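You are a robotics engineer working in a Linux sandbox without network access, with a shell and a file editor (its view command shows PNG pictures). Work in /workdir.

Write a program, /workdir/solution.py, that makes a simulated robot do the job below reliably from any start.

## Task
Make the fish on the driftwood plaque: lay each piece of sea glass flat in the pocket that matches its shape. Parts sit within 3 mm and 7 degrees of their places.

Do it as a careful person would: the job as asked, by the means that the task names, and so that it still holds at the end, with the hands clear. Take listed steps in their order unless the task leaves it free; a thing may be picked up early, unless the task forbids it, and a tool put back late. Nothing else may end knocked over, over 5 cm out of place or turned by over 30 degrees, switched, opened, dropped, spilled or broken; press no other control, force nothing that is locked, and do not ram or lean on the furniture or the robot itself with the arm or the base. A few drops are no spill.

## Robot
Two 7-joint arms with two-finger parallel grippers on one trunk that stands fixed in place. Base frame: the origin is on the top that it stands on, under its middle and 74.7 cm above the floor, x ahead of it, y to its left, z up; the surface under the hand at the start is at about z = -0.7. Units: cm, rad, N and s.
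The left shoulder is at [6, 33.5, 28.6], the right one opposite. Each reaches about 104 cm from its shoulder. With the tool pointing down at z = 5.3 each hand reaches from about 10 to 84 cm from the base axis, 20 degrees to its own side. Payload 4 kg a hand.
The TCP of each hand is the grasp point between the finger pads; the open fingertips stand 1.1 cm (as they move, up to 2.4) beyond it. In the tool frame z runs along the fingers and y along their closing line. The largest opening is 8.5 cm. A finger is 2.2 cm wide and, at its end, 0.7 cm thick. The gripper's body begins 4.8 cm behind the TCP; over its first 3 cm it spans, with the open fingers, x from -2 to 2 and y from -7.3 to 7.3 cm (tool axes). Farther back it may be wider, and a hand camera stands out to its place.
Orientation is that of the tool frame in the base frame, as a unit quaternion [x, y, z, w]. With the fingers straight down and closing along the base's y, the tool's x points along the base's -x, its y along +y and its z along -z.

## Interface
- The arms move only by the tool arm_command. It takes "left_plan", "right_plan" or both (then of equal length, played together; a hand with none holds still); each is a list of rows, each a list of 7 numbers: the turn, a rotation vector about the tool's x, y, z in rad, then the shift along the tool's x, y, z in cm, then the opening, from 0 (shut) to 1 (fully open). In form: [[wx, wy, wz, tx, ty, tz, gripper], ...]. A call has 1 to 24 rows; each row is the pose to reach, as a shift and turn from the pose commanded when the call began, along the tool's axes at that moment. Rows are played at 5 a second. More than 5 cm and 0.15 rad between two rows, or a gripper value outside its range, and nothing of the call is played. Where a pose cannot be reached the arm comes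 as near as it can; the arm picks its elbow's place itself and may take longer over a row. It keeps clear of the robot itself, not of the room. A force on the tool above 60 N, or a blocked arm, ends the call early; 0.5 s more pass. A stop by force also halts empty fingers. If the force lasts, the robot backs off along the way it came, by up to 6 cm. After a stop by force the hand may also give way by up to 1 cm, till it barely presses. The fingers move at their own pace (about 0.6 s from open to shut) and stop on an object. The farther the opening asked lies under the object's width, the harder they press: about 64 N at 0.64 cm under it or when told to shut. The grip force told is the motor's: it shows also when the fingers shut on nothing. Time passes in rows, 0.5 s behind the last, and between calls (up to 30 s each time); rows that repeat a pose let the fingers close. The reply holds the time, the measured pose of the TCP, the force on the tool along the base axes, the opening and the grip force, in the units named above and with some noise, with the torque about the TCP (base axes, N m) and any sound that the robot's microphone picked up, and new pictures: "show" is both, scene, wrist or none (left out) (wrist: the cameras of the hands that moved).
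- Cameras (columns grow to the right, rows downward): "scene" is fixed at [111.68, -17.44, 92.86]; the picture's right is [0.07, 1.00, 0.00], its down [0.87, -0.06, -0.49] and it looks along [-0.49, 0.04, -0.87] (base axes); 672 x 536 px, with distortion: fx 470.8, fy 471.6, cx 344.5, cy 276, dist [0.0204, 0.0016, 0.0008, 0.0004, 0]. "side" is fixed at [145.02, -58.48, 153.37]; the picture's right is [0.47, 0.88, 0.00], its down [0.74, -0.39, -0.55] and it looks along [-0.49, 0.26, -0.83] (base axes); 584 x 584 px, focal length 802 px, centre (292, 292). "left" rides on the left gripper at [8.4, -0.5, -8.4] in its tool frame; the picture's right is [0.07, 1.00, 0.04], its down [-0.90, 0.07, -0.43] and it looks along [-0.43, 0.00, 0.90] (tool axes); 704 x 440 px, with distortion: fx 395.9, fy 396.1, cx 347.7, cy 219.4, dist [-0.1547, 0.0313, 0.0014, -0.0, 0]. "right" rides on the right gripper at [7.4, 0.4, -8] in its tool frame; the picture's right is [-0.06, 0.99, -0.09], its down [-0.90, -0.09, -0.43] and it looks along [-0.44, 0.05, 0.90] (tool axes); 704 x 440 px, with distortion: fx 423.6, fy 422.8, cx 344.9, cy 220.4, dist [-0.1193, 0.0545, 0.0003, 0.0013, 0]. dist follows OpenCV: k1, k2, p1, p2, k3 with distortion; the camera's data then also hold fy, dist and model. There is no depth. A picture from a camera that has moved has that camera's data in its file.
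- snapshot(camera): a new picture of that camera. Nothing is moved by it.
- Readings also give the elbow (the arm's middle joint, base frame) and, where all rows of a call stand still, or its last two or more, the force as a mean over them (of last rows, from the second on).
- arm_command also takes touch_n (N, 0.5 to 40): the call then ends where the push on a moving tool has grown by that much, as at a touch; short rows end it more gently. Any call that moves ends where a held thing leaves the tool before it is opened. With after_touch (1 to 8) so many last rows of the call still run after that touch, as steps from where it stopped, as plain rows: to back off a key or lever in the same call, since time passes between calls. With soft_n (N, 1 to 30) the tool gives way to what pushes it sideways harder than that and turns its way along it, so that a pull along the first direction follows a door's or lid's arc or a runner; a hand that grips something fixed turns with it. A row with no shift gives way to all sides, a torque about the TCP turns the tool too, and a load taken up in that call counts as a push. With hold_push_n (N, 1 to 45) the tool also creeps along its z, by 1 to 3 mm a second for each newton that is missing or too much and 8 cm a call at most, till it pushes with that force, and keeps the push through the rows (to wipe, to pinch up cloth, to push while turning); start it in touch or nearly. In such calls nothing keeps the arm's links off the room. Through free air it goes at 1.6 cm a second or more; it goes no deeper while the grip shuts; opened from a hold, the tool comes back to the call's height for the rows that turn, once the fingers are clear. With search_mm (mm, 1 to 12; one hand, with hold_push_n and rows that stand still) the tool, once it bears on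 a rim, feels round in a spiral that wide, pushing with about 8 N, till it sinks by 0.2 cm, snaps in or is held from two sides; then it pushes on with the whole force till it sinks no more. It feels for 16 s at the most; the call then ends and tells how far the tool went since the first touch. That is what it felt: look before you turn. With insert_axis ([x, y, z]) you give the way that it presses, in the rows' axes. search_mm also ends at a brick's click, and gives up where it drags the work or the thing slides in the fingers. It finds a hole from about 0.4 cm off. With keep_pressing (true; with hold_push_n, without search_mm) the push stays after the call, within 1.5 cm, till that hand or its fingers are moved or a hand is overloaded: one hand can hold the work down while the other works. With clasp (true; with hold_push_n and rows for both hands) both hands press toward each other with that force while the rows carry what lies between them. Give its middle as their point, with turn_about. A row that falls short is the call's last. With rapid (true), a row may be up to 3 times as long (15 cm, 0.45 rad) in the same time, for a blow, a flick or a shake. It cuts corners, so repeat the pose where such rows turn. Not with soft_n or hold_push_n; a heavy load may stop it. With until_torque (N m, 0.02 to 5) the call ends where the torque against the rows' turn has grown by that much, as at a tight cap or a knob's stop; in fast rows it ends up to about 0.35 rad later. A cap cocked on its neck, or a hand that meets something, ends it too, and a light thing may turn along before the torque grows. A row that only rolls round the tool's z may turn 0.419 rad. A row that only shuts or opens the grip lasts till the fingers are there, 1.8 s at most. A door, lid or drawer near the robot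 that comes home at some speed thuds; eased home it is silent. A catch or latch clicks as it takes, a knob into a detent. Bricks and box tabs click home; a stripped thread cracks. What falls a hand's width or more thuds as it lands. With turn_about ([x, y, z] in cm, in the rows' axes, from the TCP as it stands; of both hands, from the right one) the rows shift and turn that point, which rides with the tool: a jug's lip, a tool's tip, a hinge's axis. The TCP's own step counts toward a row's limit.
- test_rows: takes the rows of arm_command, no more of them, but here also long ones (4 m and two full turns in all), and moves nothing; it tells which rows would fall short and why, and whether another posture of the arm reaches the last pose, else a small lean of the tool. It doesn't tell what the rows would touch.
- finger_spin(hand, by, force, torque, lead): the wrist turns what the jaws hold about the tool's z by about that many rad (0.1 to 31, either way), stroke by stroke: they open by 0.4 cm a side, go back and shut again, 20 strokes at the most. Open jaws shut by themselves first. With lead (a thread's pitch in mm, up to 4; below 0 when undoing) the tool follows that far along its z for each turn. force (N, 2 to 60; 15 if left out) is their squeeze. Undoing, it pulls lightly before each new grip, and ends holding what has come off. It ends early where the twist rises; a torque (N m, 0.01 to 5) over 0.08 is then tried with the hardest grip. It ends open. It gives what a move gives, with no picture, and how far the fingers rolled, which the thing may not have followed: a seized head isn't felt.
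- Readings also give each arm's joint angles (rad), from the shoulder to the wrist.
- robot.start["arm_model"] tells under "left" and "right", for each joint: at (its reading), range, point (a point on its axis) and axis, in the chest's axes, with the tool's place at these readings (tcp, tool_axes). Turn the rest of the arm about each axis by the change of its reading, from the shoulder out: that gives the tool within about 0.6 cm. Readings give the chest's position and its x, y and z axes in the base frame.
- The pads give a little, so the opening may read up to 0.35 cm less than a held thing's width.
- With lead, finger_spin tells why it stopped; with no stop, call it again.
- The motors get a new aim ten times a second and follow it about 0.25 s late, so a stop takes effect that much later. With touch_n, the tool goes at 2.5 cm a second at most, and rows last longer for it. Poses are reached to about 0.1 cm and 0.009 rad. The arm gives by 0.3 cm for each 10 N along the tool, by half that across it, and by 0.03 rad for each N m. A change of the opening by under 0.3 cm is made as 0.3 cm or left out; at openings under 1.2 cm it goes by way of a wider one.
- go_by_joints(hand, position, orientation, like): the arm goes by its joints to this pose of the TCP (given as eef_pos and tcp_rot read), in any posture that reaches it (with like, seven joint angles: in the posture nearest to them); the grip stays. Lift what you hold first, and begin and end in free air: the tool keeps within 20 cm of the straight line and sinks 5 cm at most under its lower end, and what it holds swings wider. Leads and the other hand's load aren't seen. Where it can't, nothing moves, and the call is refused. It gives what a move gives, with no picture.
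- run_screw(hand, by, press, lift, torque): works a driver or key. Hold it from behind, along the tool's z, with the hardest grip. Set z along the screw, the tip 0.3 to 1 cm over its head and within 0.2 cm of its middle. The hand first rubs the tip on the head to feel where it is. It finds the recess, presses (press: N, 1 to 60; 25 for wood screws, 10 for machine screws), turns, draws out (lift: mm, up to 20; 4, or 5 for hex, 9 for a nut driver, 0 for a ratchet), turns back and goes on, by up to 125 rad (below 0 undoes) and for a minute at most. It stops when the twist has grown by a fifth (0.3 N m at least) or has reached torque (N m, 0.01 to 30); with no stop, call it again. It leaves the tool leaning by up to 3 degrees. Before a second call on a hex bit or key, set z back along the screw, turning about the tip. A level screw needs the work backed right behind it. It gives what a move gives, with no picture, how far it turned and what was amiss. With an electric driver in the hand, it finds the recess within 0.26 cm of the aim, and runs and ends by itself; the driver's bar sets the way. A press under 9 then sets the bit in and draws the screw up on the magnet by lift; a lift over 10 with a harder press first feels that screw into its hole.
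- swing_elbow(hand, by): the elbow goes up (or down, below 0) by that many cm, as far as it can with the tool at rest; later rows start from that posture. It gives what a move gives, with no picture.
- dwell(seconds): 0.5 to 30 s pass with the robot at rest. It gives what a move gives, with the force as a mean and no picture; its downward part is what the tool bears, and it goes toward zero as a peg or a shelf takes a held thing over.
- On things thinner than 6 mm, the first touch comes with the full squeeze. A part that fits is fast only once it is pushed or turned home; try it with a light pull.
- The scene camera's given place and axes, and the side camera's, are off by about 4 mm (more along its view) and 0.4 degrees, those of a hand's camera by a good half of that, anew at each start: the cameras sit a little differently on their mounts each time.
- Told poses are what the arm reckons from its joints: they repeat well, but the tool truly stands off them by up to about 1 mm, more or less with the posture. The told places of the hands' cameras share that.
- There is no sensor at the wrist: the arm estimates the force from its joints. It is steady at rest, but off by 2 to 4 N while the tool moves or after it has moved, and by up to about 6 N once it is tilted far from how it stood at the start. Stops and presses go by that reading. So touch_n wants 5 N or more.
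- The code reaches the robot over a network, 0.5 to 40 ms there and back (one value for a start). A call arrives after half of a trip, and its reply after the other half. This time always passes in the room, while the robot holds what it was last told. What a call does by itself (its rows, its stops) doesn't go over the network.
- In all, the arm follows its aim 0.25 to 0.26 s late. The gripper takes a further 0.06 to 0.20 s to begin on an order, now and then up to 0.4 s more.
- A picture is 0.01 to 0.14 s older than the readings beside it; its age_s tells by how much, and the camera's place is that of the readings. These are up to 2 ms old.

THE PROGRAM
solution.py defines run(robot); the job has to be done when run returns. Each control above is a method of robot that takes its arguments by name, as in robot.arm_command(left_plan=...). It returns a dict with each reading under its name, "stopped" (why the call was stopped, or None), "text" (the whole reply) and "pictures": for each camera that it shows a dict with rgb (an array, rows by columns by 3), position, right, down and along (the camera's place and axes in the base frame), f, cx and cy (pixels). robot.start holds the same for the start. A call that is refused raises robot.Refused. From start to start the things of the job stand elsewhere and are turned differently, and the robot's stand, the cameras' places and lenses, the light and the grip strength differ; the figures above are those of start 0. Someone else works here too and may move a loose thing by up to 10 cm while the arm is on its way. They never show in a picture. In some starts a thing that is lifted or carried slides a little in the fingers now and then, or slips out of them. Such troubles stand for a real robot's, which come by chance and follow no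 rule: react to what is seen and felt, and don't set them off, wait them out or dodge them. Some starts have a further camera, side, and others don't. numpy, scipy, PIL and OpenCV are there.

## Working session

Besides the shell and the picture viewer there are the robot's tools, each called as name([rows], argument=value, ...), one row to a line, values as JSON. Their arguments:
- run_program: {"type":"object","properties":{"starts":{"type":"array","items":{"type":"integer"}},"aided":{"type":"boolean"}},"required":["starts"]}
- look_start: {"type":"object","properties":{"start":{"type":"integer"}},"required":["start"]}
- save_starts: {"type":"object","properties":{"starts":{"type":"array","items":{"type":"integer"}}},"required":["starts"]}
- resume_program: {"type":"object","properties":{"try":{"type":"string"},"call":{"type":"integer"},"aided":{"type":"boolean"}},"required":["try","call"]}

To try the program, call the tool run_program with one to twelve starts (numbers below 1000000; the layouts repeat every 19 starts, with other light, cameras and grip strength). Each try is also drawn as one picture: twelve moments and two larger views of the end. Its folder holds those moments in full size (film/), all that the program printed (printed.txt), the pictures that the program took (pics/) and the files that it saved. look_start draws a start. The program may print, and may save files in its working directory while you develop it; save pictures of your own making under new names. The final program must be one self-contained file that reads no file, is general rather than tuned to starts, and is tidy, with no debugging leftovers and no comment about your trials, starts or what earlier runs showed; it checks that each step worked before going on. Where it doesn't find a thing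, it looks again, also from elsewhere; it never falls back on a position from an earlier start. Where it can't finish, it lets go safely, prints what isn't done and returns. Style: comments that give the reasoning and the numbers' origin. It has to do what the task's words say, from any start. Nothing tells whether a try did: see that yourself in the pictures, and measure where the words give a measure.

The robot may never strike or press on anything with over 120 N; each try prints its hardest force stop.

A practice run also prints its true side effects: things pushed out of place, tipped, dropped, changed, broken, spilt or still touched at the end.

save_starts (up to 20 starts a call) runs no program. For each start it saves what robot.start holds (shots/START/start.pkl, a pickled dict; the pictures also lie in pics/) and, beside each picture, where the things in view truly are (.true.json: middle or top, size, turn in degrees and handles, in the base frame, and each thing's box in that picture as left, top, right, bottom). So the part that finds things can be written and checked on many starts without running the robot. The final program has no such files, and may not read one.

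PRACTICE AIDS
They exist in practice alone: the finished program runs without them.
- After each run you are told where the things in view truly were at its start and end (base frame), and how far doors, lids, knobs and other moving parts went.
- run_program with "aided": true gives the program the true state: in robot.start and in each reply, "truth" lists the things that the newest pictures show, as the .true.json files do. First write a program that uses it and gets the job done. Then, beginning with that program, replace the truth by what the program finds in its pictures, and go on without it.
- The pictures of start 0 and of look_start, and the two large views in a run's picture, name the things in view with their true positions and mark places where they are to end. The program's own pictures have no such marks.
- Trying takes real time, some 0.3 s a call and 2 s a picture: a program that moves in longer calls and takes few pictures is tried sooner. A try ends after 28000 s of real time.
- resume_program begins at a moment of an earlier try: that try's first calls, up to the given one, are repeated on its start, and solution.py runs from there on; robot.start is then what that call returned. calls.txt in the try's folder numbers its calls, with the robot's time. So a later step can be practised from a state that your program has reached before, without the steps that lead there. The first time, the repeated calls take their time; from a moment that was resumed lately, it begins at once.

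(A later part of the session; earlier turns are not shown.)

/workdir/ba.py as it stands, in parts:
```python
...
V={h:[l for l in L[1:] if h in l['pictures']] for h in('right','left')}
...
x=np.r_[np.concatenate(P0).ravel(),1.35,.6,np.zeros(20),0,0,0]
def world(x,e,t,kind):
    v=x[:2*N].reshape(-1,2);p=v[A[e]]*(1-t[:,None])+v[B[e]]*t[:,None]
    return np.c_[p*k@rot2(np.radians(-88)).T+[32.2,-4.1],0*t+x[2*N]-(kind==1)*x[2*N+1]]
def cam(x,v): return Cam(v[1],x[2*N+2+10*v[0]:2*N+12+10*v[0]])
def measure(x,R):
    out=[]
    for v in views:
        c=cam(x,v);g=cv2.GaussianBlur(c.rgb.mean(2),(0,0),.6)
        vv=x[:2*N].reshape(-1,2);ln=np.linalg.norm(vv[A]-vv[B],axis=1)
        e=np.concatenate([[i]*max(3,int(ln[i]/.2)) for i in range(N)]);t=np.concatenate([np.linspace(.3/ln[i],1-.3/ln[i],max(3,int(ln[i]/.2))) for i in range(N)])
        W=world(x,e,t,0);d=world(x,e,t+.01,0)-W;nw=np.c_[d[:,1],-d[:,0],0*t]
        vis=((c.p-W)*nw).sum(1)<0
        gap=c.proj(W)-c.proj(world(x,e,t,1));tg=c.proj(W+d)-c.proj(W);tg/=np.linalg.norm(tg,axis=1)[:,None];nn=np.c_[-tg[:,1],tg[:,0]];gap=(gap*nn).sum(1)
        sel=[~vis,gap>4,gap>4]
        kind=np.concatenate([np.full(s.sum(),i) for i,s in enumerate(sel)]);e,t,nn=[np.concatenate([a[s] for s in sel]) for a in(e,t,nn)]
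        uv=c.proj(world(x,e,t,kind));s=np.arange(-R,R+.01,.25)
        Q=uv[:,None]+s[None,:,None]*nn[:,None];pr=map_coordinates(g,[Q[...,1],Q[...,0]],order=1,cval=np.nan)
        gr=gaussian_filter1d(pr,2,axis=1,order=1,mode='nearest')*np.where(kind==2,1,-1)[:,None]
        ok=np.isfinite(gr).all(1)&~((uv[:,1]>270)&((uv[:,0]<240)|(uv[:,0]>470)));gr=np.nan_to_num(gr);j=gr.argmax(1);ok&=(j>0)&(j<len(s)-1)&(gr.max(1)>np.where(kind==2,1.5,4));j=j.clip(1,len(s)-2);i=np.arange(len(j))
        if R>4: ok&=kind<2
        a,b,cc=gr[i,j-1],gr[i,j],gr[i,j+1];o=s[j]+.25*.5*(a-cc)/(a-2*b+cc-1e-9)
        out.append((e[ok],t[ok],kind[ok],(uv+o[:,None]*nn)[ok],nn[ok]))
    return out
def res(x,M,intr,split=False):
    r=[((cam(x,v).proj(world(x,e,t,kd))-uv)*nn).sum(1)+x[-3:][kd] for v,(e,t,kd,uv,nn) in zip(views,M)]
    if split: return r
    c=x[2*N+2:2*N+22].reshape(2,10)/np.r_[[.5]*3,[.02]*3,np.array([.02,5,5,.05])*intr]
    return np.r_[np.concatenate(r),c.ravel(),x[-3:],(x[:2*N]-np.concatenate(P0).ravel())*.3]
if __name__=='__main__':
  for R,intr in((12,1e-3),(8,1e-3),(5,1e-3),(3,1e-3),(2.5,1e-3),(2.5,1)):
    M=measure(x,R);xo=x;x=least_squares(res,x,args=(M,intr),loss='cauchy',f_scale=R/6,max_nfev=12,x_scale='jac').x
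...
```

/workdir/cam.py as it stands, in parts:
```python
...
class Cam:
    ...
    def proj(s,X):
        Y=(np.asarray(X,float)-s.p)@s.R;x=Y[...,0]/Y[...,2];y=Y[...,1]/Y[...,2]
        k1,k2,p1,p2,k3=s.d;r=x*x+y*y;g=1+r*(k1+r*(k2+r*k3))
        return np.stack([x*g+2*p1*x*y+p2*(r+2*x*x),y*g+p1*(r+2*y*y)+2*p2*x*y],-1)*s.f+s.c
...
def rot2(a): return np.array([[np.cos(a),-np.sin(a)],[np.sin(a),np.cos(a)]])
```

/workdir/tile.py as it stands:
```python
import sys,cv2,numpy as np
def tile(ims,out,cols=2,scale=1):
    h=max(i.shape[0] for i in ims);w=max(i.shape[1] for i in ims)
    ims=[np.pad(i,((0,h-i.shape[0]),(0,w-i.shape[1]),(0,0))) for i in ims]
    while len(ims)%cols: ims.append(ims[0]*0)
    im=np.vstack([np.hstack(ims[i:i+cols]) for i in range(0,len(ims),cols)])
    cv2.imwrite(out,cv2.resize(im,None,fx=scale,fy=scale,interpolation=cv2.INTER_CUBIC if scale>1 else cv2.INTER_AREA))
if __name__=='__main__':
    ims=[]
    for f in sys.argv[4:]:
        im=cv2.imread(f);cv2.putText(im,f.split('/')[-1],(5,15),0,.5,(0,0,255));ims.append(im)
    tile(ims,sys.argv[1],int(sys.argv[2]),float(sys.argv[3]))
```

View /workdir/v/a.png

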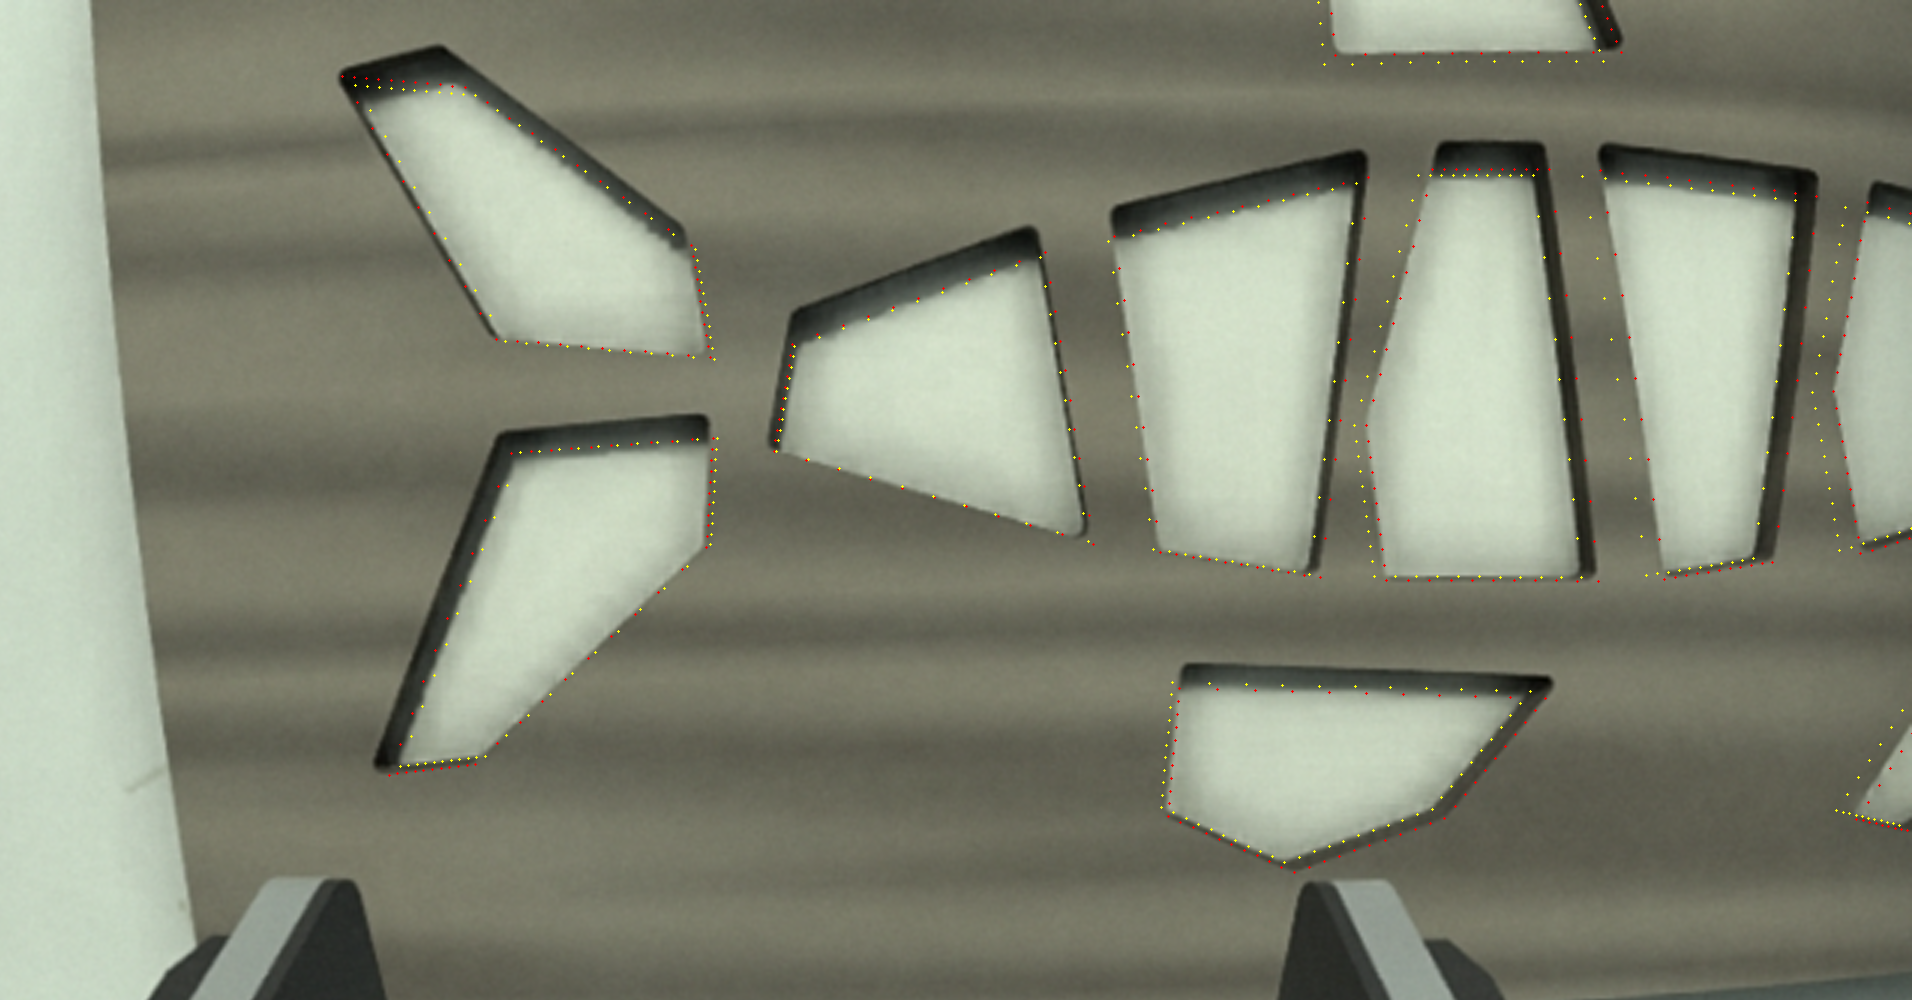

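```bash
cd /workdir; python3 - <<'E'
s=open('ba.py').read()
a=s.index("        sel=[~vis");b=s.index("        a,b,cc=")
s=s[:a]+'''        sel=[(~vis)|(gap>3),(gap>4)&(nw[:,0]>.5*np.linalg.norm(nw,axis=1))&(R<4)]
        kind=np.concatenate([np.full(s.sum(),i) for i,s in enumerate(sel)]);e,t,nn=[np.concatenate([a[s] for s in sel]) for a in(e,t,nn)]
        uv=c.proj(world(x,e,t,kind));s=np.arange(-R-3,R+.01,.25)
        Q=uv[:,None]+s[None,:,None]*nn[:,None];pr=map_coordinates(g,[Q[...,1],Q[...,0]],order=1,cval=np.nan)
        sg=gaussian_filter1d(pr,2,axis=1,order=1,mode='nearest');gr=abs(sg)
        ok=np.isfinite(gr).all(1)&~((uv[:,1]>270)&((uv[:,0]<240)|(uv[:,0]>470)));gr=np.nan_to_num(gr)
        pk=np.zeros(gr.shape,bool);pk[:,1:-1]=(gr[:,1:-1]>=gr[:,2:])&(gr[:,1:-1]>gr[:,:-2])&(gr[:,1:-1]>.014*pr[:,-1:])&(s[1:-1]>-R)
        j=len(s)-1-pk[:,::-1].argmax(1);j=np.where(kind==1,(gr*pk).argmax(1),j);ok&=pk.any(1);j=j.clip(1,len(s)-2);i=np.arange(len(j))
        kind[(kind==0)&(sg[i,j]>0)]=2
        ok&=(kind!=2)|(pr[i,j-12]<pr[i,j])
'''+s[b:]
s=s.replace("(12,1e-3),(8,1e-3),","(12,1e-3),(12,1e-3),(8,1e-3),")
s=s.replace("  for R,intr in","  x=pickle.load(open('ba0.pkl','rb'))[0];x[2*N+1]=.6;x[:2*N].reshape(-1,2)[off[7]-1]+=[.3,-.5]\n  for R,intr in")
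open('ba.py','w').write(s)
E
cp ba.pkl ba0.pkl; time python3 ba.py
```

```text
12 5838 0.503 [1.3745, 0.6, 0.0574, 0.0622, -0.1722, 0.0027, 0.0005, -0.0024, -0.0, 0.0, -0.0, -0.0, -0.0833, 0.1604, -0.2763, -0.0022, 0.0008, -0.0052, -0.0, -0.0002, 0.0001, 0.0, -0.0939, -0.0567, 0.1349]
12 5869 0.415 [1.3751, 0.6, 0.0596, 0.0611, -0.1587, 0.0028, 0.0005, -0.0025, 0.0, -0.0002, 0.0001, 0.0, -0.0804, 0.1618, -0.2831, -0.0022, 0.001, -0.0052, -0.0, -0.0009, -0.0002, 0.0, -0.106, -0.0158, 0.3312]
8 6096 0.266 [1.3782, 0.6, 0.0652, 0.0526, -0.1596, 0.0025, 0.0003, -0.0023, -0.0, 0.0002, -0.0002, -0.0, -0.0861, 0.156, -0.2902, -0.0024, 0.0011, -0.0049, -0.0, -0.0005, 0.0, 0.0, 0.0874, -0.0, 0.1986]
5 6104 0.246 [1.3836, 114.2732, 0.0869, 0.0173, -0.1679, 0.001, -0.0006, -0.0018, -0.0, 0.0001, -0.0001, -0.0, -0.0981, 0.1291, -0.297, -0.0034, 0.0016, -0.0043, -0.0, -0.0004, 0.0001, 0.0, 0.1681, -0.0, 0.0645]
3 8899 0.264 [1.3773, 109.8487, 0.0557, 0.0394, -0.1682, 0.0017, 0.0006, -0.002, -0.0, -0.0, -0.0, -0.0, -0.1083, 0.1418, -0.3061, -0.003, 0.002, -0.0048, -0.0, -0.0002, 0.0001, 0.0, -0.1113, -0.1935, 0.1761]
2.5 8825 0.255 [1.3784, 109.2023, 0.0554, 0.0347, -0.1702, 0.0015, 0.0006, -0.0019, -0.0, -0.0, -0.0, -0.0, -0.1115, 0.1419, -0.3098, -0.003, 0.0022, -0.0047, -0.0, -0.0002, 0.0001, 0.0, -0.1069, 0.0286, 0.1521]
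2.5 8832 0.24 [1.3753, 107.7183, 0.0482, 0.0179, -0.0168, 0.0042, 0.0005, -0.0019, -0.0064, -0.1409, -1.4895, -0.0004, -0.1301, 0.1392, -0.2969, -0.0044, -0.0002, -0.0048, -0.0013, -1.4495, 0.5784, 0.0022, -0.0764, -0.1896, 0.2116]
[0.28, 0.13, 0.41, 0.37, 0.14, 0.2, 0.49, 0.22, 0.42, 0.16, 0.2, 0.4, 0.13, 0.32, 0.26, 0.36, 0.26, 0.16]
[[-9.278, -2.645], [-8.765, 0.422], [-9.39, 2.798], [-11.551, 2.238], [-13.899, -0.855], [-12.615, -2.033]]
[[-4.877, -3.031], [-6.141, 3.106], [-7.907, 2.865], [-8.4, -2.724]]
[[-2.587, -3.009], [-1.56, 0.826], [-1.876, 2.997], [-5.087, 3.105], [-4.125, -3.013]]
[[-1.612, -2.924], [2.002, -2.16], [1.363, 2.502], [-0.912, 2.932]]
[[2.311, 2.358], [2.966, -1.994], [6.325, -0.933], [6.749, 0.898]]
[[7.498, 0.376], [10.458, 0.497], [12.828, 5.29], [11.273, 5.21], [7.688, 2.217]]
[[12.462, -4.547], [10.427, -0.776], [7.493, -0.374], [7.709, -2.108], [10.923, -4.777]]
[[1.253, 6.34], [-0.691, 7.266], [-2.917, 6.541], [-4.624, 4.499], [1.043, 4.096]]
[[-0.926, -7.315], [-1.128, -4.169], [-5.386, -4.291], [-4.849, -5.493]]
[[-11.58, 3.936], [-9.66, 6.908], [-11.035, 7.24], [-13.382, 6.107], [-13.912, 4.367]]
real	0m26.978s
user	0m37.697s
sys	0m0.356s
```

View /workdir/v/a.png

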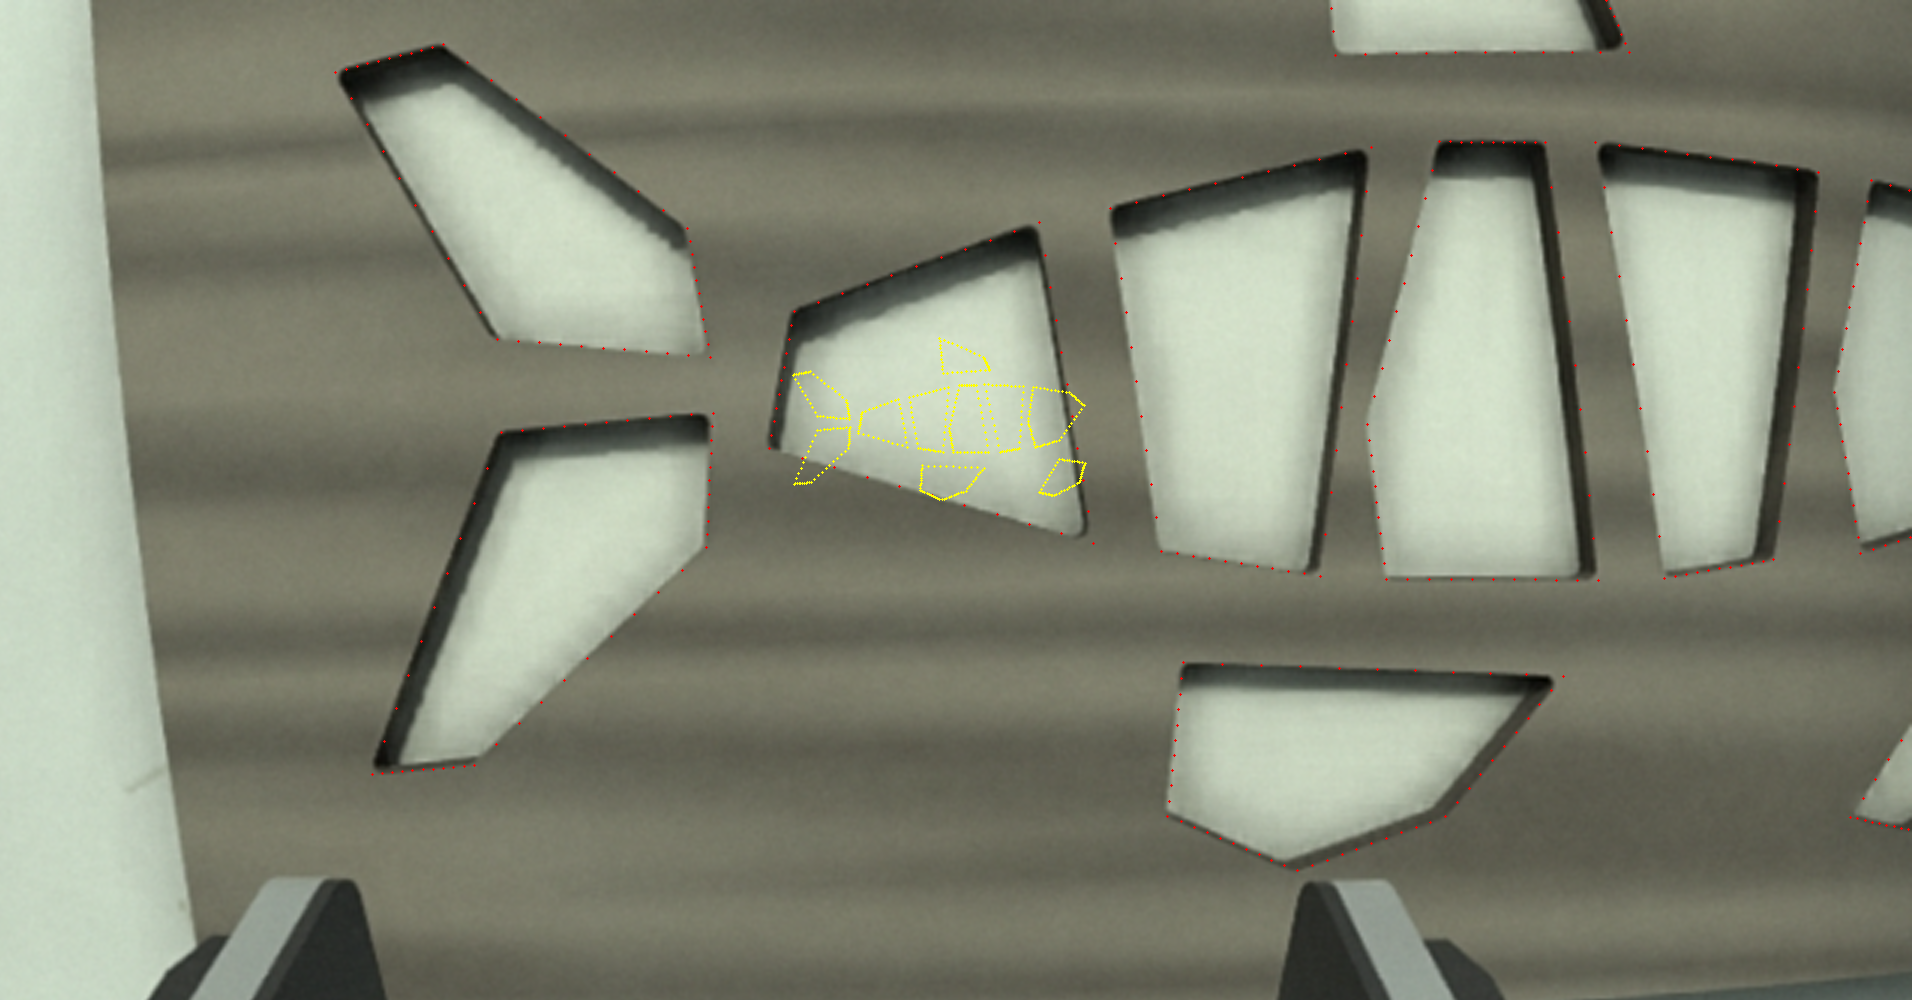

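```bash
cd /workdir; cp ba.pkl ba0.pkl; python3 - <<'E'
import ba,pickle,numpy as np
from ba import *
x=pickle.load(open('ba0.pkl','rb'))[0];x[2*N+1]=.6
D={id(v):np.zeros(10) for v in views}
ba.cam=lambda x,v: Cam(v[1],x[2*N+2+10*v[0]:2*N+12+10*v[0]]+D[id(v)])
for it in range(5):
    M=measure(x,3.5 if it<2 else 2.5)
    x0=x.copy()
    x=x0+least_squares(lambda d:res(x0+d,M,1e-3),x*0,loss='soft_l1',f_scale=.3,max_nfev=15).x
    r=res(x,M,1,True);print(sum(map(len,r)),np.median(abs(np.concatenate(r))).round(3),x[2*N:2*N+2].round(3),x[-3:].round(2))
    for v,(e,t,kd,uv,nn) in zip(views,M):
        def f(d):
            D[id(v)][:6]=d;return np.r_[((ba.cam(x,v).proj(world(x,e,t,kd))-uv)*nn).sum(1)+x[-3:][kd],d/([.05]*3+[.002]*3)*.5]
        f(least_squares(f,np.zeros(6),loss='soft_l1',f_scale=.3,x_scale=[.05]*3+[.002]*3).x)
print(np.array(list(D.values())).std(0))
for i in range(10):
    p=x[:2*N].reshape(-1,2)[off[i]:off[i+1]];print(p.round(2).tolist(),np.ptp(p,axis=0).round(2))
pickle.dump((x,off),open('ba.pkl','wb'))
ims=[]
for hi,h in enumerate(('right','left')):
  for l in V[h][9:]:
    if l[h+'_eef_pos'][2]<4:continue
    c=Cam(l['pictures'][h]);u=c.proj(np.r_[l[h+'_eef_pos'][:2],0]).astype(int)
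    ims.append(c.rgb[u[1]-110:u[1]+110,u[0]-120:u[0]+120,::-1])
print(len(ims));tile(ims,'v/a.png',8)
E
```

```text
6633 0.221 [1.382 0.506] [0.14 0.02 0.07]
6283 0.091 [1.378 0.525] [0.1  0.18 0.08]
6277 0.088 [1.378 0.526] [0.1  0.16 0.06]
6311 0.086 [1.377 0.522] [0.08 0.11 0.05]
6245 0.085 [1.377 0.526] [0.07 0.13 0.04]
[0.01727573 0.02037454 0.0173281  0.0006505  0.00042743 0.00024586
 0.         0.         0.         0.        ]
[[-9.28, -2.65], [-8.78, 0.45], [-9.4, 2.8], [-11.53, 2.27], [-13.9, -0.86], [-12.61, -2.04]] [5.12 5.45]
[[-4.88, -3.03], [-6.15, 3.11], [-7.91, 2.88], [-8.4, -2.72]] [3.52 6.15]
[[-2.59, -3.01], [-1.56, 0.8], [-1.89, 3.02], [-5.09, 3.12], [-4.13, -3.02]] [3.52 6.14]
[[-1.62, -2.93], [2.0, -2.17], [1.36, 2.51], [-0.9, 2.94]] [3.62 5.87]
[[2.31, 2.36], [2.97, -2.0], [6.33, -0.93], [6.76, 0.9]] [4.44 4.36]
[[7.5, 0.36], [10.46, 0.48], [12.85, 5.3], [11.28, 5.2], [7.7, 2.2]] [5.35 4.94]
[[12.47, -4.55], [10.46, -0.79], [7.5, -0.38], [7.72, -2.13], [10.91, -4.78]] [4.97 4.4 ]
[[1.26, 6.35], [-0.64, 7.29], [-2.93, 6.56], [-4.65, 4.49], [1.05, 4.09]] [5.91 3.2 ]
[[-0.93, -7.42], [-1.14, -4.17], [-5.39, -4.29], [-4.54, -6.18]] [4.45 3.25]
[[-11.58, 3.94], [-9.67, 6.92], [-11.01, 7.25], [-13.38, 6.1], [-13.92, 4.37]] [4.25 3.31]
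25
```

View /workdir/v/a.png

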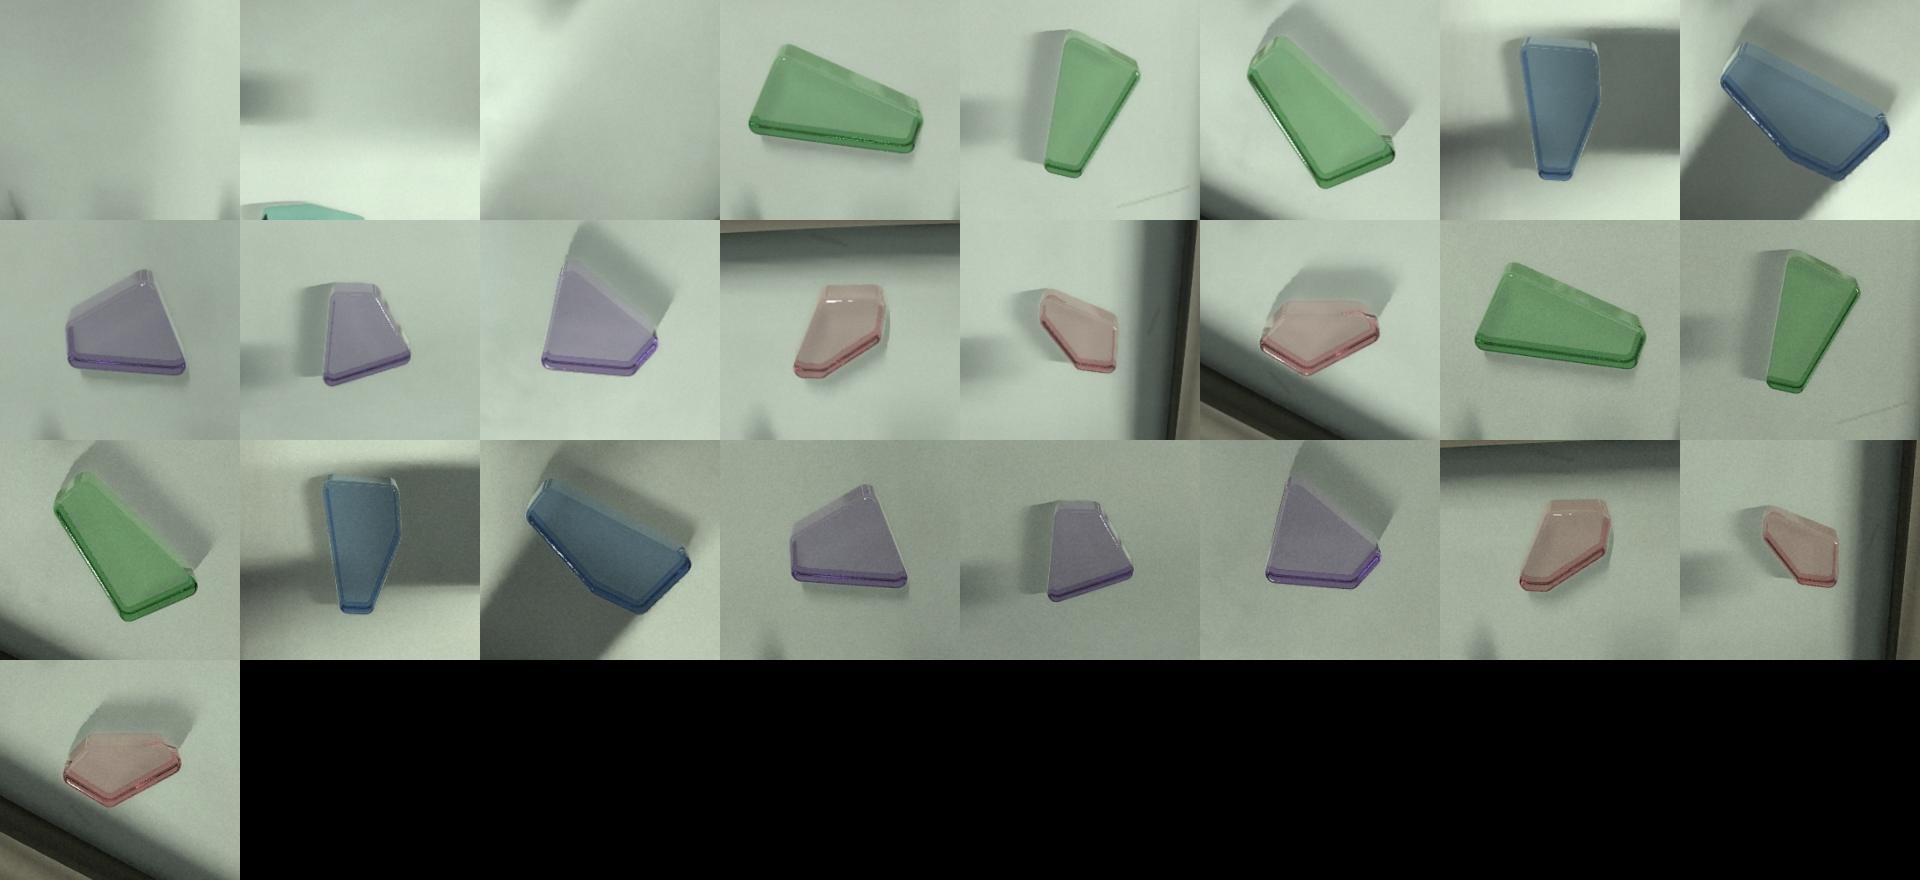

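```bash
cd /workdir; cat > pf.py <<'E'
import ba,pickle,numpy as np
from ba import *
x=pickle.load(open('ba.pkl','rb'))[0]
PK=[x[:2*N].reshape(-1,2)[off[i]:off[i+1]] for i in range(10)]
SZ=np.array([[4.8,5.097],[3.192,5.892],[3.251,5.971],[3.32,5.484],[4.083,3.802],[4.82,4.699],[4.418,4.147],[5.224,2.96],[4.004,2.854],[3.643,3.055]])
def normals(p):
    d=np.roll(p,-1,0)-p;return np.c_[d[:,1],-d[:,0]]/np.linalg.norm(d,axis=1)[:,None]
def inset(p,c):
    n=normals(p);m=np.roll(n,1,0);return p-c*(n+m)/(1+(n*m).sum(1))[:,None]
def ring(p,r,mode):
    n=normals(p);m=np.roll(n,1,0)
    if mode==0:
        q=inset(p,r);t=np.linspace(0,1,5)[None,:,None];d=m[:,None]*(1-t)+n[:,None]*t;return (q[:,None]+r*d/np.linalg.norm(d,axis=2,keepdims=True)).reshape(-1,2)
    t=np.linspace(0,1,5)[None,:,None];a=np.c_[m[:,1],-m[:,0]];b=np.c_[-n[:,1],n[:,0]]
    return (p[:,None]+r*(a[:,None]*(1-t)**2+b[:,None]*t**2)).reshape(-1,2)
def solid(i,c,r,b,b2,H,mode):
    out=[]
    for a in np.radians([0,30,60,90]):
        for bb,z in((b,H-b+b*np.sin(a)),(b2,b2-b2*np.sin(a))):
            q=ring(inset(PK[i],c+bb*(1-np.cos(a))),r,mode);out.append(np.c_[q,np.full(len(q),z)])
    q=inset(PK[i],.11);return (np.concatenate(out)-np.r_[(q.max(0)+q.min(0))/2,0])*k
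for c in(.1,.11,.12): print(c,(np.array([np.ptp(inset(p,c),axis=0) for p in PK])-SZ).round(2).ravel())
TR={1:(50.5,-11.8,-21),2:(14.9,2.8,179),4:(57.7,10.5,-77),9:(46.4,2.4,-79)}
obs=[]
for hi,h in enumerate(('right','left')):
  for l in V[h][9:]:
    for i,t in TR.items():
      if np.linalg.norm(np.subtract(l[h+'_eef_pos'][:2],t[:2]))<1:
        c=ba.cam(x,(hi,l['pictures'][h]));g=np.log(cv2.GaussianBlur(c.rgb.astype(np.float32),(0,0),.7)+15);g-=g.mean(2,keepdims=True)
        u=c.proj([t[0],t[1],0]).astype(int);d=g[u[1]-5:u[1]+5,u[0]-5:u[0]+5].mean((0,1))-np.median(g,(0,1))
        obs.append([i,c,g@d/(d@d),np.array([t[0],t[1],np.radians(t[2])])])
def wd(P,p): return np.c_[P[:,:2]@rot2(p[2]).T+p[:2],P[:,2]-.77]
def meas(o,m,mode,R):
    i,c,g,p=o;uv=c.proj(wd(solid(i,*m,mode),p));h=cv2.convexHull(uv.astype(np.float32),returnPoints=False)[:,0];h2=np.roll(h,-1)
    ln=np.linalg.norm(uv[h2]-uv[h],axis=1);cs=np.r_[0,np.cumsum(ln)];s=np.arange(0,cs[-1],3);e=np.searchsorted(cs,s,'right')-1;t=((s-cs[e])/ln[e])[:,None]
    nn=normals(uv[h])[e];q=uv[h[e]]*(1-t)+uv[h2[e]]*t;s=np.arange(-R,R+.01,.125);Q=q[:,None]+s[None,:,None]*nn[:,None]
    pr=map_coordinates(g,[Q[...,1],Q[...,0]],order=1);j=gaussian_filter1d(pr,5,axis=1,order=1,mode='nearest').argmin(1)
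    return h[e],h2[e],t,q+s[j][:,None]*nn,nn
for mode in(0,1):
  m=np.array([.11,.25,.15,.15,1.4])
  for R in(6,4,3):
    M=[meas(o,m,mode,R) for o in obs]
    def f(y):
        r=[];S={i:solid(i,*y[:5],mode) for i in TR}
        for o,(a,b,t,uv,nn),p in zip(obs,M,y[5:].reshape(-1,3)):
            P=S[o[0]];r.append(((o[1].proj(wd(P[a]*(1-t)+P[b]*t,p))-uv)*nn).sum(1))
        pp=y[5:].reshape(-1,3);ii=np.array([o[0] for o in obs])
        return np.r_[np.concatenate(r),np.concatenate([(pp[ii==i]-pp[ii==i].mean(0))[:,:2].ravel()*20 for i in TR]),(y[4]-1.4)*3000]
    s=least_squares(f,np.r_[m,np.concatenate([o[3] for o in obs])],loss='soft_l1',f_scale=.3,max_nfev=15);m=s.x[:5]
    for o,p in zip(obs,s.x[5:].reshape(-1,3)):o[3]=p
    print(mode,m.round(3),np.median(abs(s.fun)).round(3),s.cost)
for i in TR: print(i,np.array([o[3]*[1,1,57.3] for o in obs if o[0]==i]).round(2).tolist())
ims=[]
for j in(1,4,5,6,8,9,17,20):
    o=obs[j];c=o[1];u=c.proj([*o[3][:2],0]).astype(int)-80;im=cv2.resize(c.rgb[u[1]:u[1]+160,u[0]:u[0]+160,::-1],None,fx=3,fy=3,interpolation=cv2.INTER_CUBIC)
    uv=c.proj(wd(solid(o[0],*m,mode),o[3]));cv2.polylines(im,[cv2.convexHull(((uv-u+.5)*3).astype(np.int32))],True,(0,255,255))
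    for p in M[j][3]:cv2.circle(im,tuple(((p-u+.5)*3).astype(int)),1,(0,0,255),-1)
    ims.append(im)
tile(ims,'v/a.png',4,.8)
E
time python3 pf.py
```

```text
0.1 [ 0.08  0.11  0.1   0.03  0.05 -0.04  0.07  0.14  0.12  0.28  0.25  0.02
  0.28  0.03  0.37  0.02  0.19  0.15  0.32  0.04]
0.11 [ 0.06  0.09  0.07  0.01  0.03 -0.06  0.05  0.11  0.09  0.26  0.22  0.
  0.25  0.01  0.34  0.    0.16  0.12  0.29  0.02]
0.12 [ 0.03  0.07  0.05 -0.01  0.01 -0.08  0.02  0.09  0.07  0.23  0.19 -0.02
  0.22 -0.01  0.31 -0.02  0.13  0.1   0.26 -0.01]
0 [0.139 0.311 0.12  0.013 1.4  ] 0.303 345.6602435911455
0 [0.138 0.307 0.12  0.015 1.4  ] 0.284 299.17092714670395
0 [0.138 0.306 0.114 0.016 1.4  ] 0.279 263.2684376388244
1 [0.15  0.354 0.069 0.006 1.4  ] 0.343 416.71359532641674
1 [ 0.148  0.336  0.078 -0.005  1.4  ] 0.322 358.66078071030114
1 [0.148 0.336 0.063 0.004 1.4  ] 0.323 315.68786056587805
1 [[50.56, -11.83, -20.84], [50.58, -11.83, -20.99], [50.58, -11.81, -20.8], [50.61, -11.76, -20.78], [50.61, -11.82, -20.98], [50.62, -11.79, -20.79]]
2 [[14.95, 2.79, 178.44], [14.96, 2.79, 178.59], [14.99, 2.77, 178.5], [14.99, 2.8, 178.56]]
4 [[57.75, 10.49, -77.19], [57.77, 10.56, -76.93], [57.75, 10.56, -76.69], [57.73, 10.55, -77.0], [57.78, 10.57, -77.15], [57.76, 10.57, -77.17]]
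9 [[46.37, 2.37, -79.26], [46.31, 2.34, -78.78], [46.33, 2.32, -79.57], [46.37, 2.41, -78.86], [46.36, 2.38, -78.66], [46.36, 2.39, -79.41]]
real	0m15.382s
user	0m17.482s
sys	0m0.185s
```

View /workdir/v/a.png

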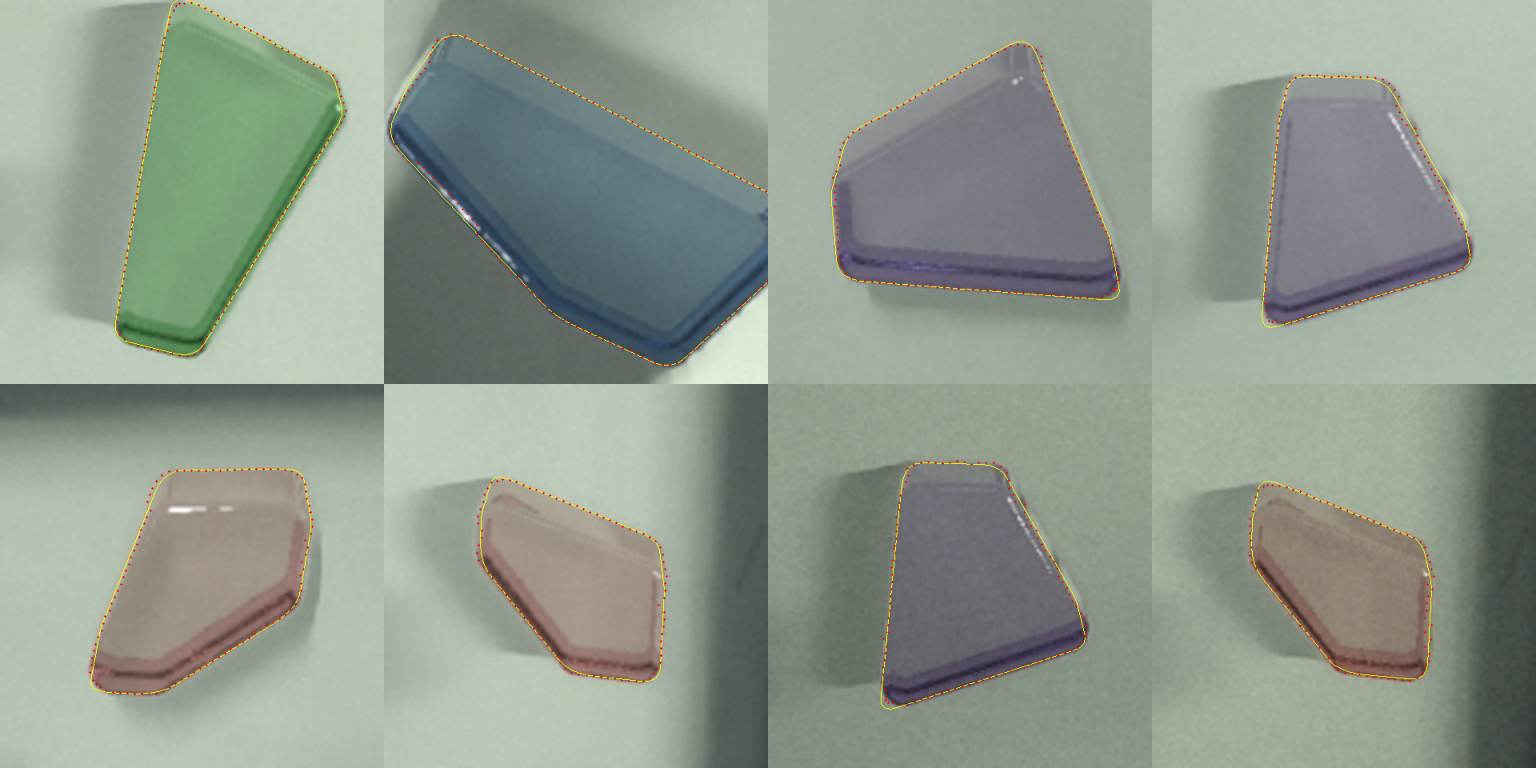

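```bash
cd /workdir; python3 - <<'E'
s=open('pf.py').read();exec(s[:s.index('for c in(.1')])
for mode in(0,1):
    f=lambda m:(np.array([np.ptp(ring(inset(p,m[0]),m[1],mode),axis=0) for p in PK])-SZ).ravel()
    r=least_squares(f,[.1,.2]);print(mode,r.x,r.fun.round(2))
for c in (.1,.12,.15):
  print(c)
  for p in PK[:5]: print(inset(p,c).round(2).tolist())
exec(s[s.index('TR={'):s.index('for mode in(0,1):')])
ims=[]
for j in(1,5,8):
    o=obs[j];c=o[1];u=c.proj([*o[3][:2],0]).astype(int)-80;im=cv2.resize(c.rgb[u[1]:u[1]+160,u[0]:u[0]+160,::-1],None,fx=4,fy=4,interpolation=cv2.INTER_CUBIC);ims.append(im)
for j in(1,5,8):
    o=obs[j];c=o[1];u=c.proj([*o[3][:2],0]).astype(int)-80;g=o[2][u[1]:u[1]+160,u[0]:u[0]+160];g=((g-np.percentile(g,10))*130+30).clip(0,255).astype(np.uint8);ims.append(cv2.resize(np.dstack([g]*3),None,fx=4,fy=4,interpolation=cv2.INTER_CUBIC))
tile(ims,'v/a.png',3,.8)
E
```

```text
0 [0.07938624 0.40463122] [-0.02  0.    0.   -0.02  0.01 -0.01 -0.   -0.   -0.01  0.03 -0.02  0.
  0.04 -0.02 -0.03  0.01 -0.01  0.01  0.01  0.01]
1 [0.05909946 0.72288685] [-0.14 -0.05  0.   -0.03 -0.04  0.02 -0.02 -0.01 -0.02  0.06  0.06  0.03
  0.06 -0.06  0.14 -0.07  0.04  0.05  0.01 -0.1 ]
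0.1
[[-9.37, -2.53], [-8.89, 0.45], [-9.47, 2.68], [-11.47, 2.18], [-13.77, -0.84], [-12.57, -1.94]]
[[-5.01, -2.92], [-6.23, 3.0], [-7.82, 2.79], [-8.3, -2.63]]
[[-2.66, -2.91], [-1.67, 0.81], [-1.98, 2.92], [-4.97, 3.01], [-4.04, -2.92]]
[[-1.5, -2.8], [1.89, -2.09], [1.27, 2.43], [-0.82, 2.82]]
[[2.44, 2.22], [3.05, -1.87], [6.24, -0.86], [6.64, 0.83]]
0.12
[[-9.38, -2.51], [-8.91, 0.44], [-9.49, 2.66], [-11.46, 2.16], [-13.74, -0.84], [-12.56, -1.92]]
[[-5.03, -2.9], [-6.25, 2.98], [-7.8, 2.78], [-8.27, -2.61]]
[[-2.68, -2.89], [-1.69, 0.81], [-1.99, 2.9], [-4.94, 2.99], [-4.02, -2.9]]
[[-1.48, -2.78], [1.87, -2.07], [1.25, 2.41], [-0.8, 2.8]]
[[2.46, 2.19], [3.07, -1.84], [6.23, -0.84], [6.61, 0.82]]
0.15
[[-9.41, -2.47], [-8.94, 0.44], [-9.51, 2.62], [-11.44, 2.13], [-13.7, -0.84], [-12.54, -1.9]]
[[-5.07, -2.87], [-6.27, 2.95], [-7.77, 2.75], [-8.24, -2.59]]
[[-2.7, -2.86], [-1.72, 0.81], [-2.02, 2.87], [-4.91, 2.96], [-4.0, -2.87]]
[[-1.44, -2.74], [1.83, -2.05], [1.23, 2.38], [-0.77, 2.76]]
[[2.5, 2.14], [3.09, -1.8], [6.2, -0.82], [6.58, 0.8]]
```

View /workdir/v/a.png

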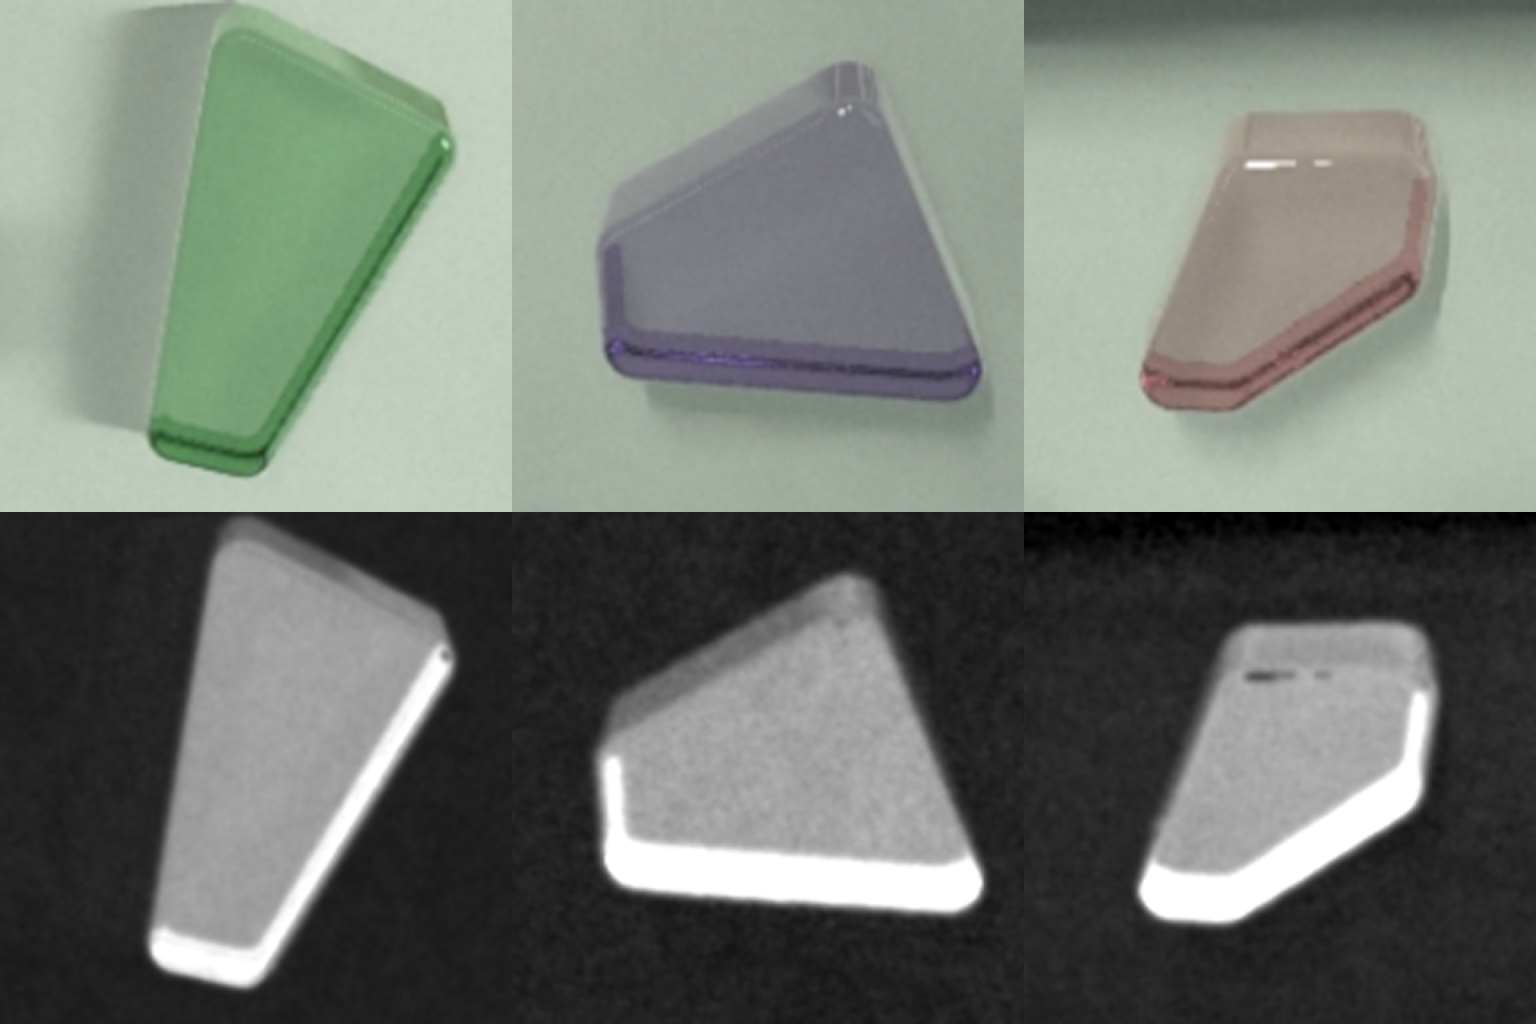

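```bash
cd /workdir; python3 - <<'E'
s=open('pf.py').read();exec(s[:s.index('for c in(.1')])
exec(s[s.index('TR={'):s.index('for mode in(0,1):')])
def solid(i,c,b,bv,b2,b2v,mode):
    out=[];H=1.4
    for a in np.radians([0,30,60,90] if mode<2 else [0,90]):
        for bb,z in((b,H-bv+bv*np.sin(a)),(b2,b2v-b2v*np.sin(a))):
            e=bb*(1-np.cos(a));q=ring(inset(PK[i],c+e),.4-e,0);out.append(np.c_[q,np.full(len(q),z)])
    q=ring(inset(PK[i],.08),.4,0);return (np.concatenate(out)-np.r_[(q.max(0)+q.min(0))/2,0])*k
for mode in(0,1,2):
  m=np.array([.08,.25,.25,.2,.2])
  for R in(6,4,4):
    M=[meas(o,m,mode,R) for o in obs]
    def f(y):
        r=[];S={i:solid(i,*y[:5],mode) for i in TR}
        for o,(a,b,t,uv,nn),p in zip(obs,M,y[5:].reshape(-1,3)):
            P=S[o[0]];r.append(((o[1].proj(wd(P[a]*(1-t)+P[b]*t,p))-uv)*nn).sum(1))
        pp=y[5:].reshape(-1,3);ii=np.array([o[0] for o in obs])
        return np.r_[np.concatenate(r),np.concatenate([(pp[ii==i]-pp[ii==i].mean(0))[:,:2].ravel()*20 for i in TR]),(y[0]-.08)*3000*(mode!=1)]
    s=least_squares(f,np.r_[m,np.concatenate([o[3] for o in obs])],loss='soft_l1',f_scale=.3,max_nfev=25);m=s.x[:5]
    for o,p in zip(obs,s.x[5:].reshape(-1,3)):o[3]=p
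  print(mode,m.round(3),np.median(abs(s.fun)).round(3),s.cost)
  for i in TR: a=np.array([o[3]*[1,1,57.3] for o in obs if o[0]==i]);print(i,a.mean(0).round(2),a.std(0).round(3))
  nn=np.concatenate([a[4] for a in M]);ang=(np.degrees(np.arctan2(nn[:,1],nn[:,0]))%360//15);r=s.fun[:len(nn)];print([np.median(r[ang==a]).round(1).item() for a in range(24)])
E
```

```text
0 [0.08  0.254 0.411 0.019 0.018] 0.311 315.5299675950993
1 [ 50.56 -11.79 -20.89] [0.054 0.049 0.099]
2 [ 14.92   2.79 178.53] [0.026 0.049 0.093]
4 [ 57.73  10.54 -77.1 ] [0.05  0.049 0.077]
9 [ 46.36   2.43 -79.18] [0.052 0.057 0.424]
[0.1, 0.3, 0.4, 0.1, -0.2, -0.3, -0.1, -0.3, -0.3, 2.0, -0.3, 0.6, 0.1, 0.2, -0.4, -0.8, -0.2, -0.0, -0.1, -0.0, -0.0, 0.0, 1.1, 0.0]
1 [ 1.31000e-01  1.05549e+02  9.13100e+00 -1.00000e-03  3.14000e+00] 0.921 1063.5179186720943
1 [ 50.55 -11.78 -20.77] [0.027 0.018 0.126]
2 [ 14.92   2.79 179.06] [0.027 0.02  0.478]
4 [ 57.73  10.54 -77.6 ] [0.015 0.028 0.727]
9 [ 46.37   2.43 -79.43] [0.018 0.048 0.374]
[0.5, -0.4, -0.9, 0.3, 0.2, -0.2, -0.2, 1.0, 0.2, -0.1, -1.3, 0.7, -0.1, 0.2, -0.6, -0.6, -0.1, 0.1, -0.0, 0.1, -0.0, -0.2, 0.4, 0.2]Traceback (most recent call last):
  File "<stdin>", line 12, in <module>
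  File "<string>", line 13, in meas
numpy._core._exceptions._ArrayMemoryError: Unable to allocate 26.7 TiB for an array with shape (3663817444237,) and data type float64
```

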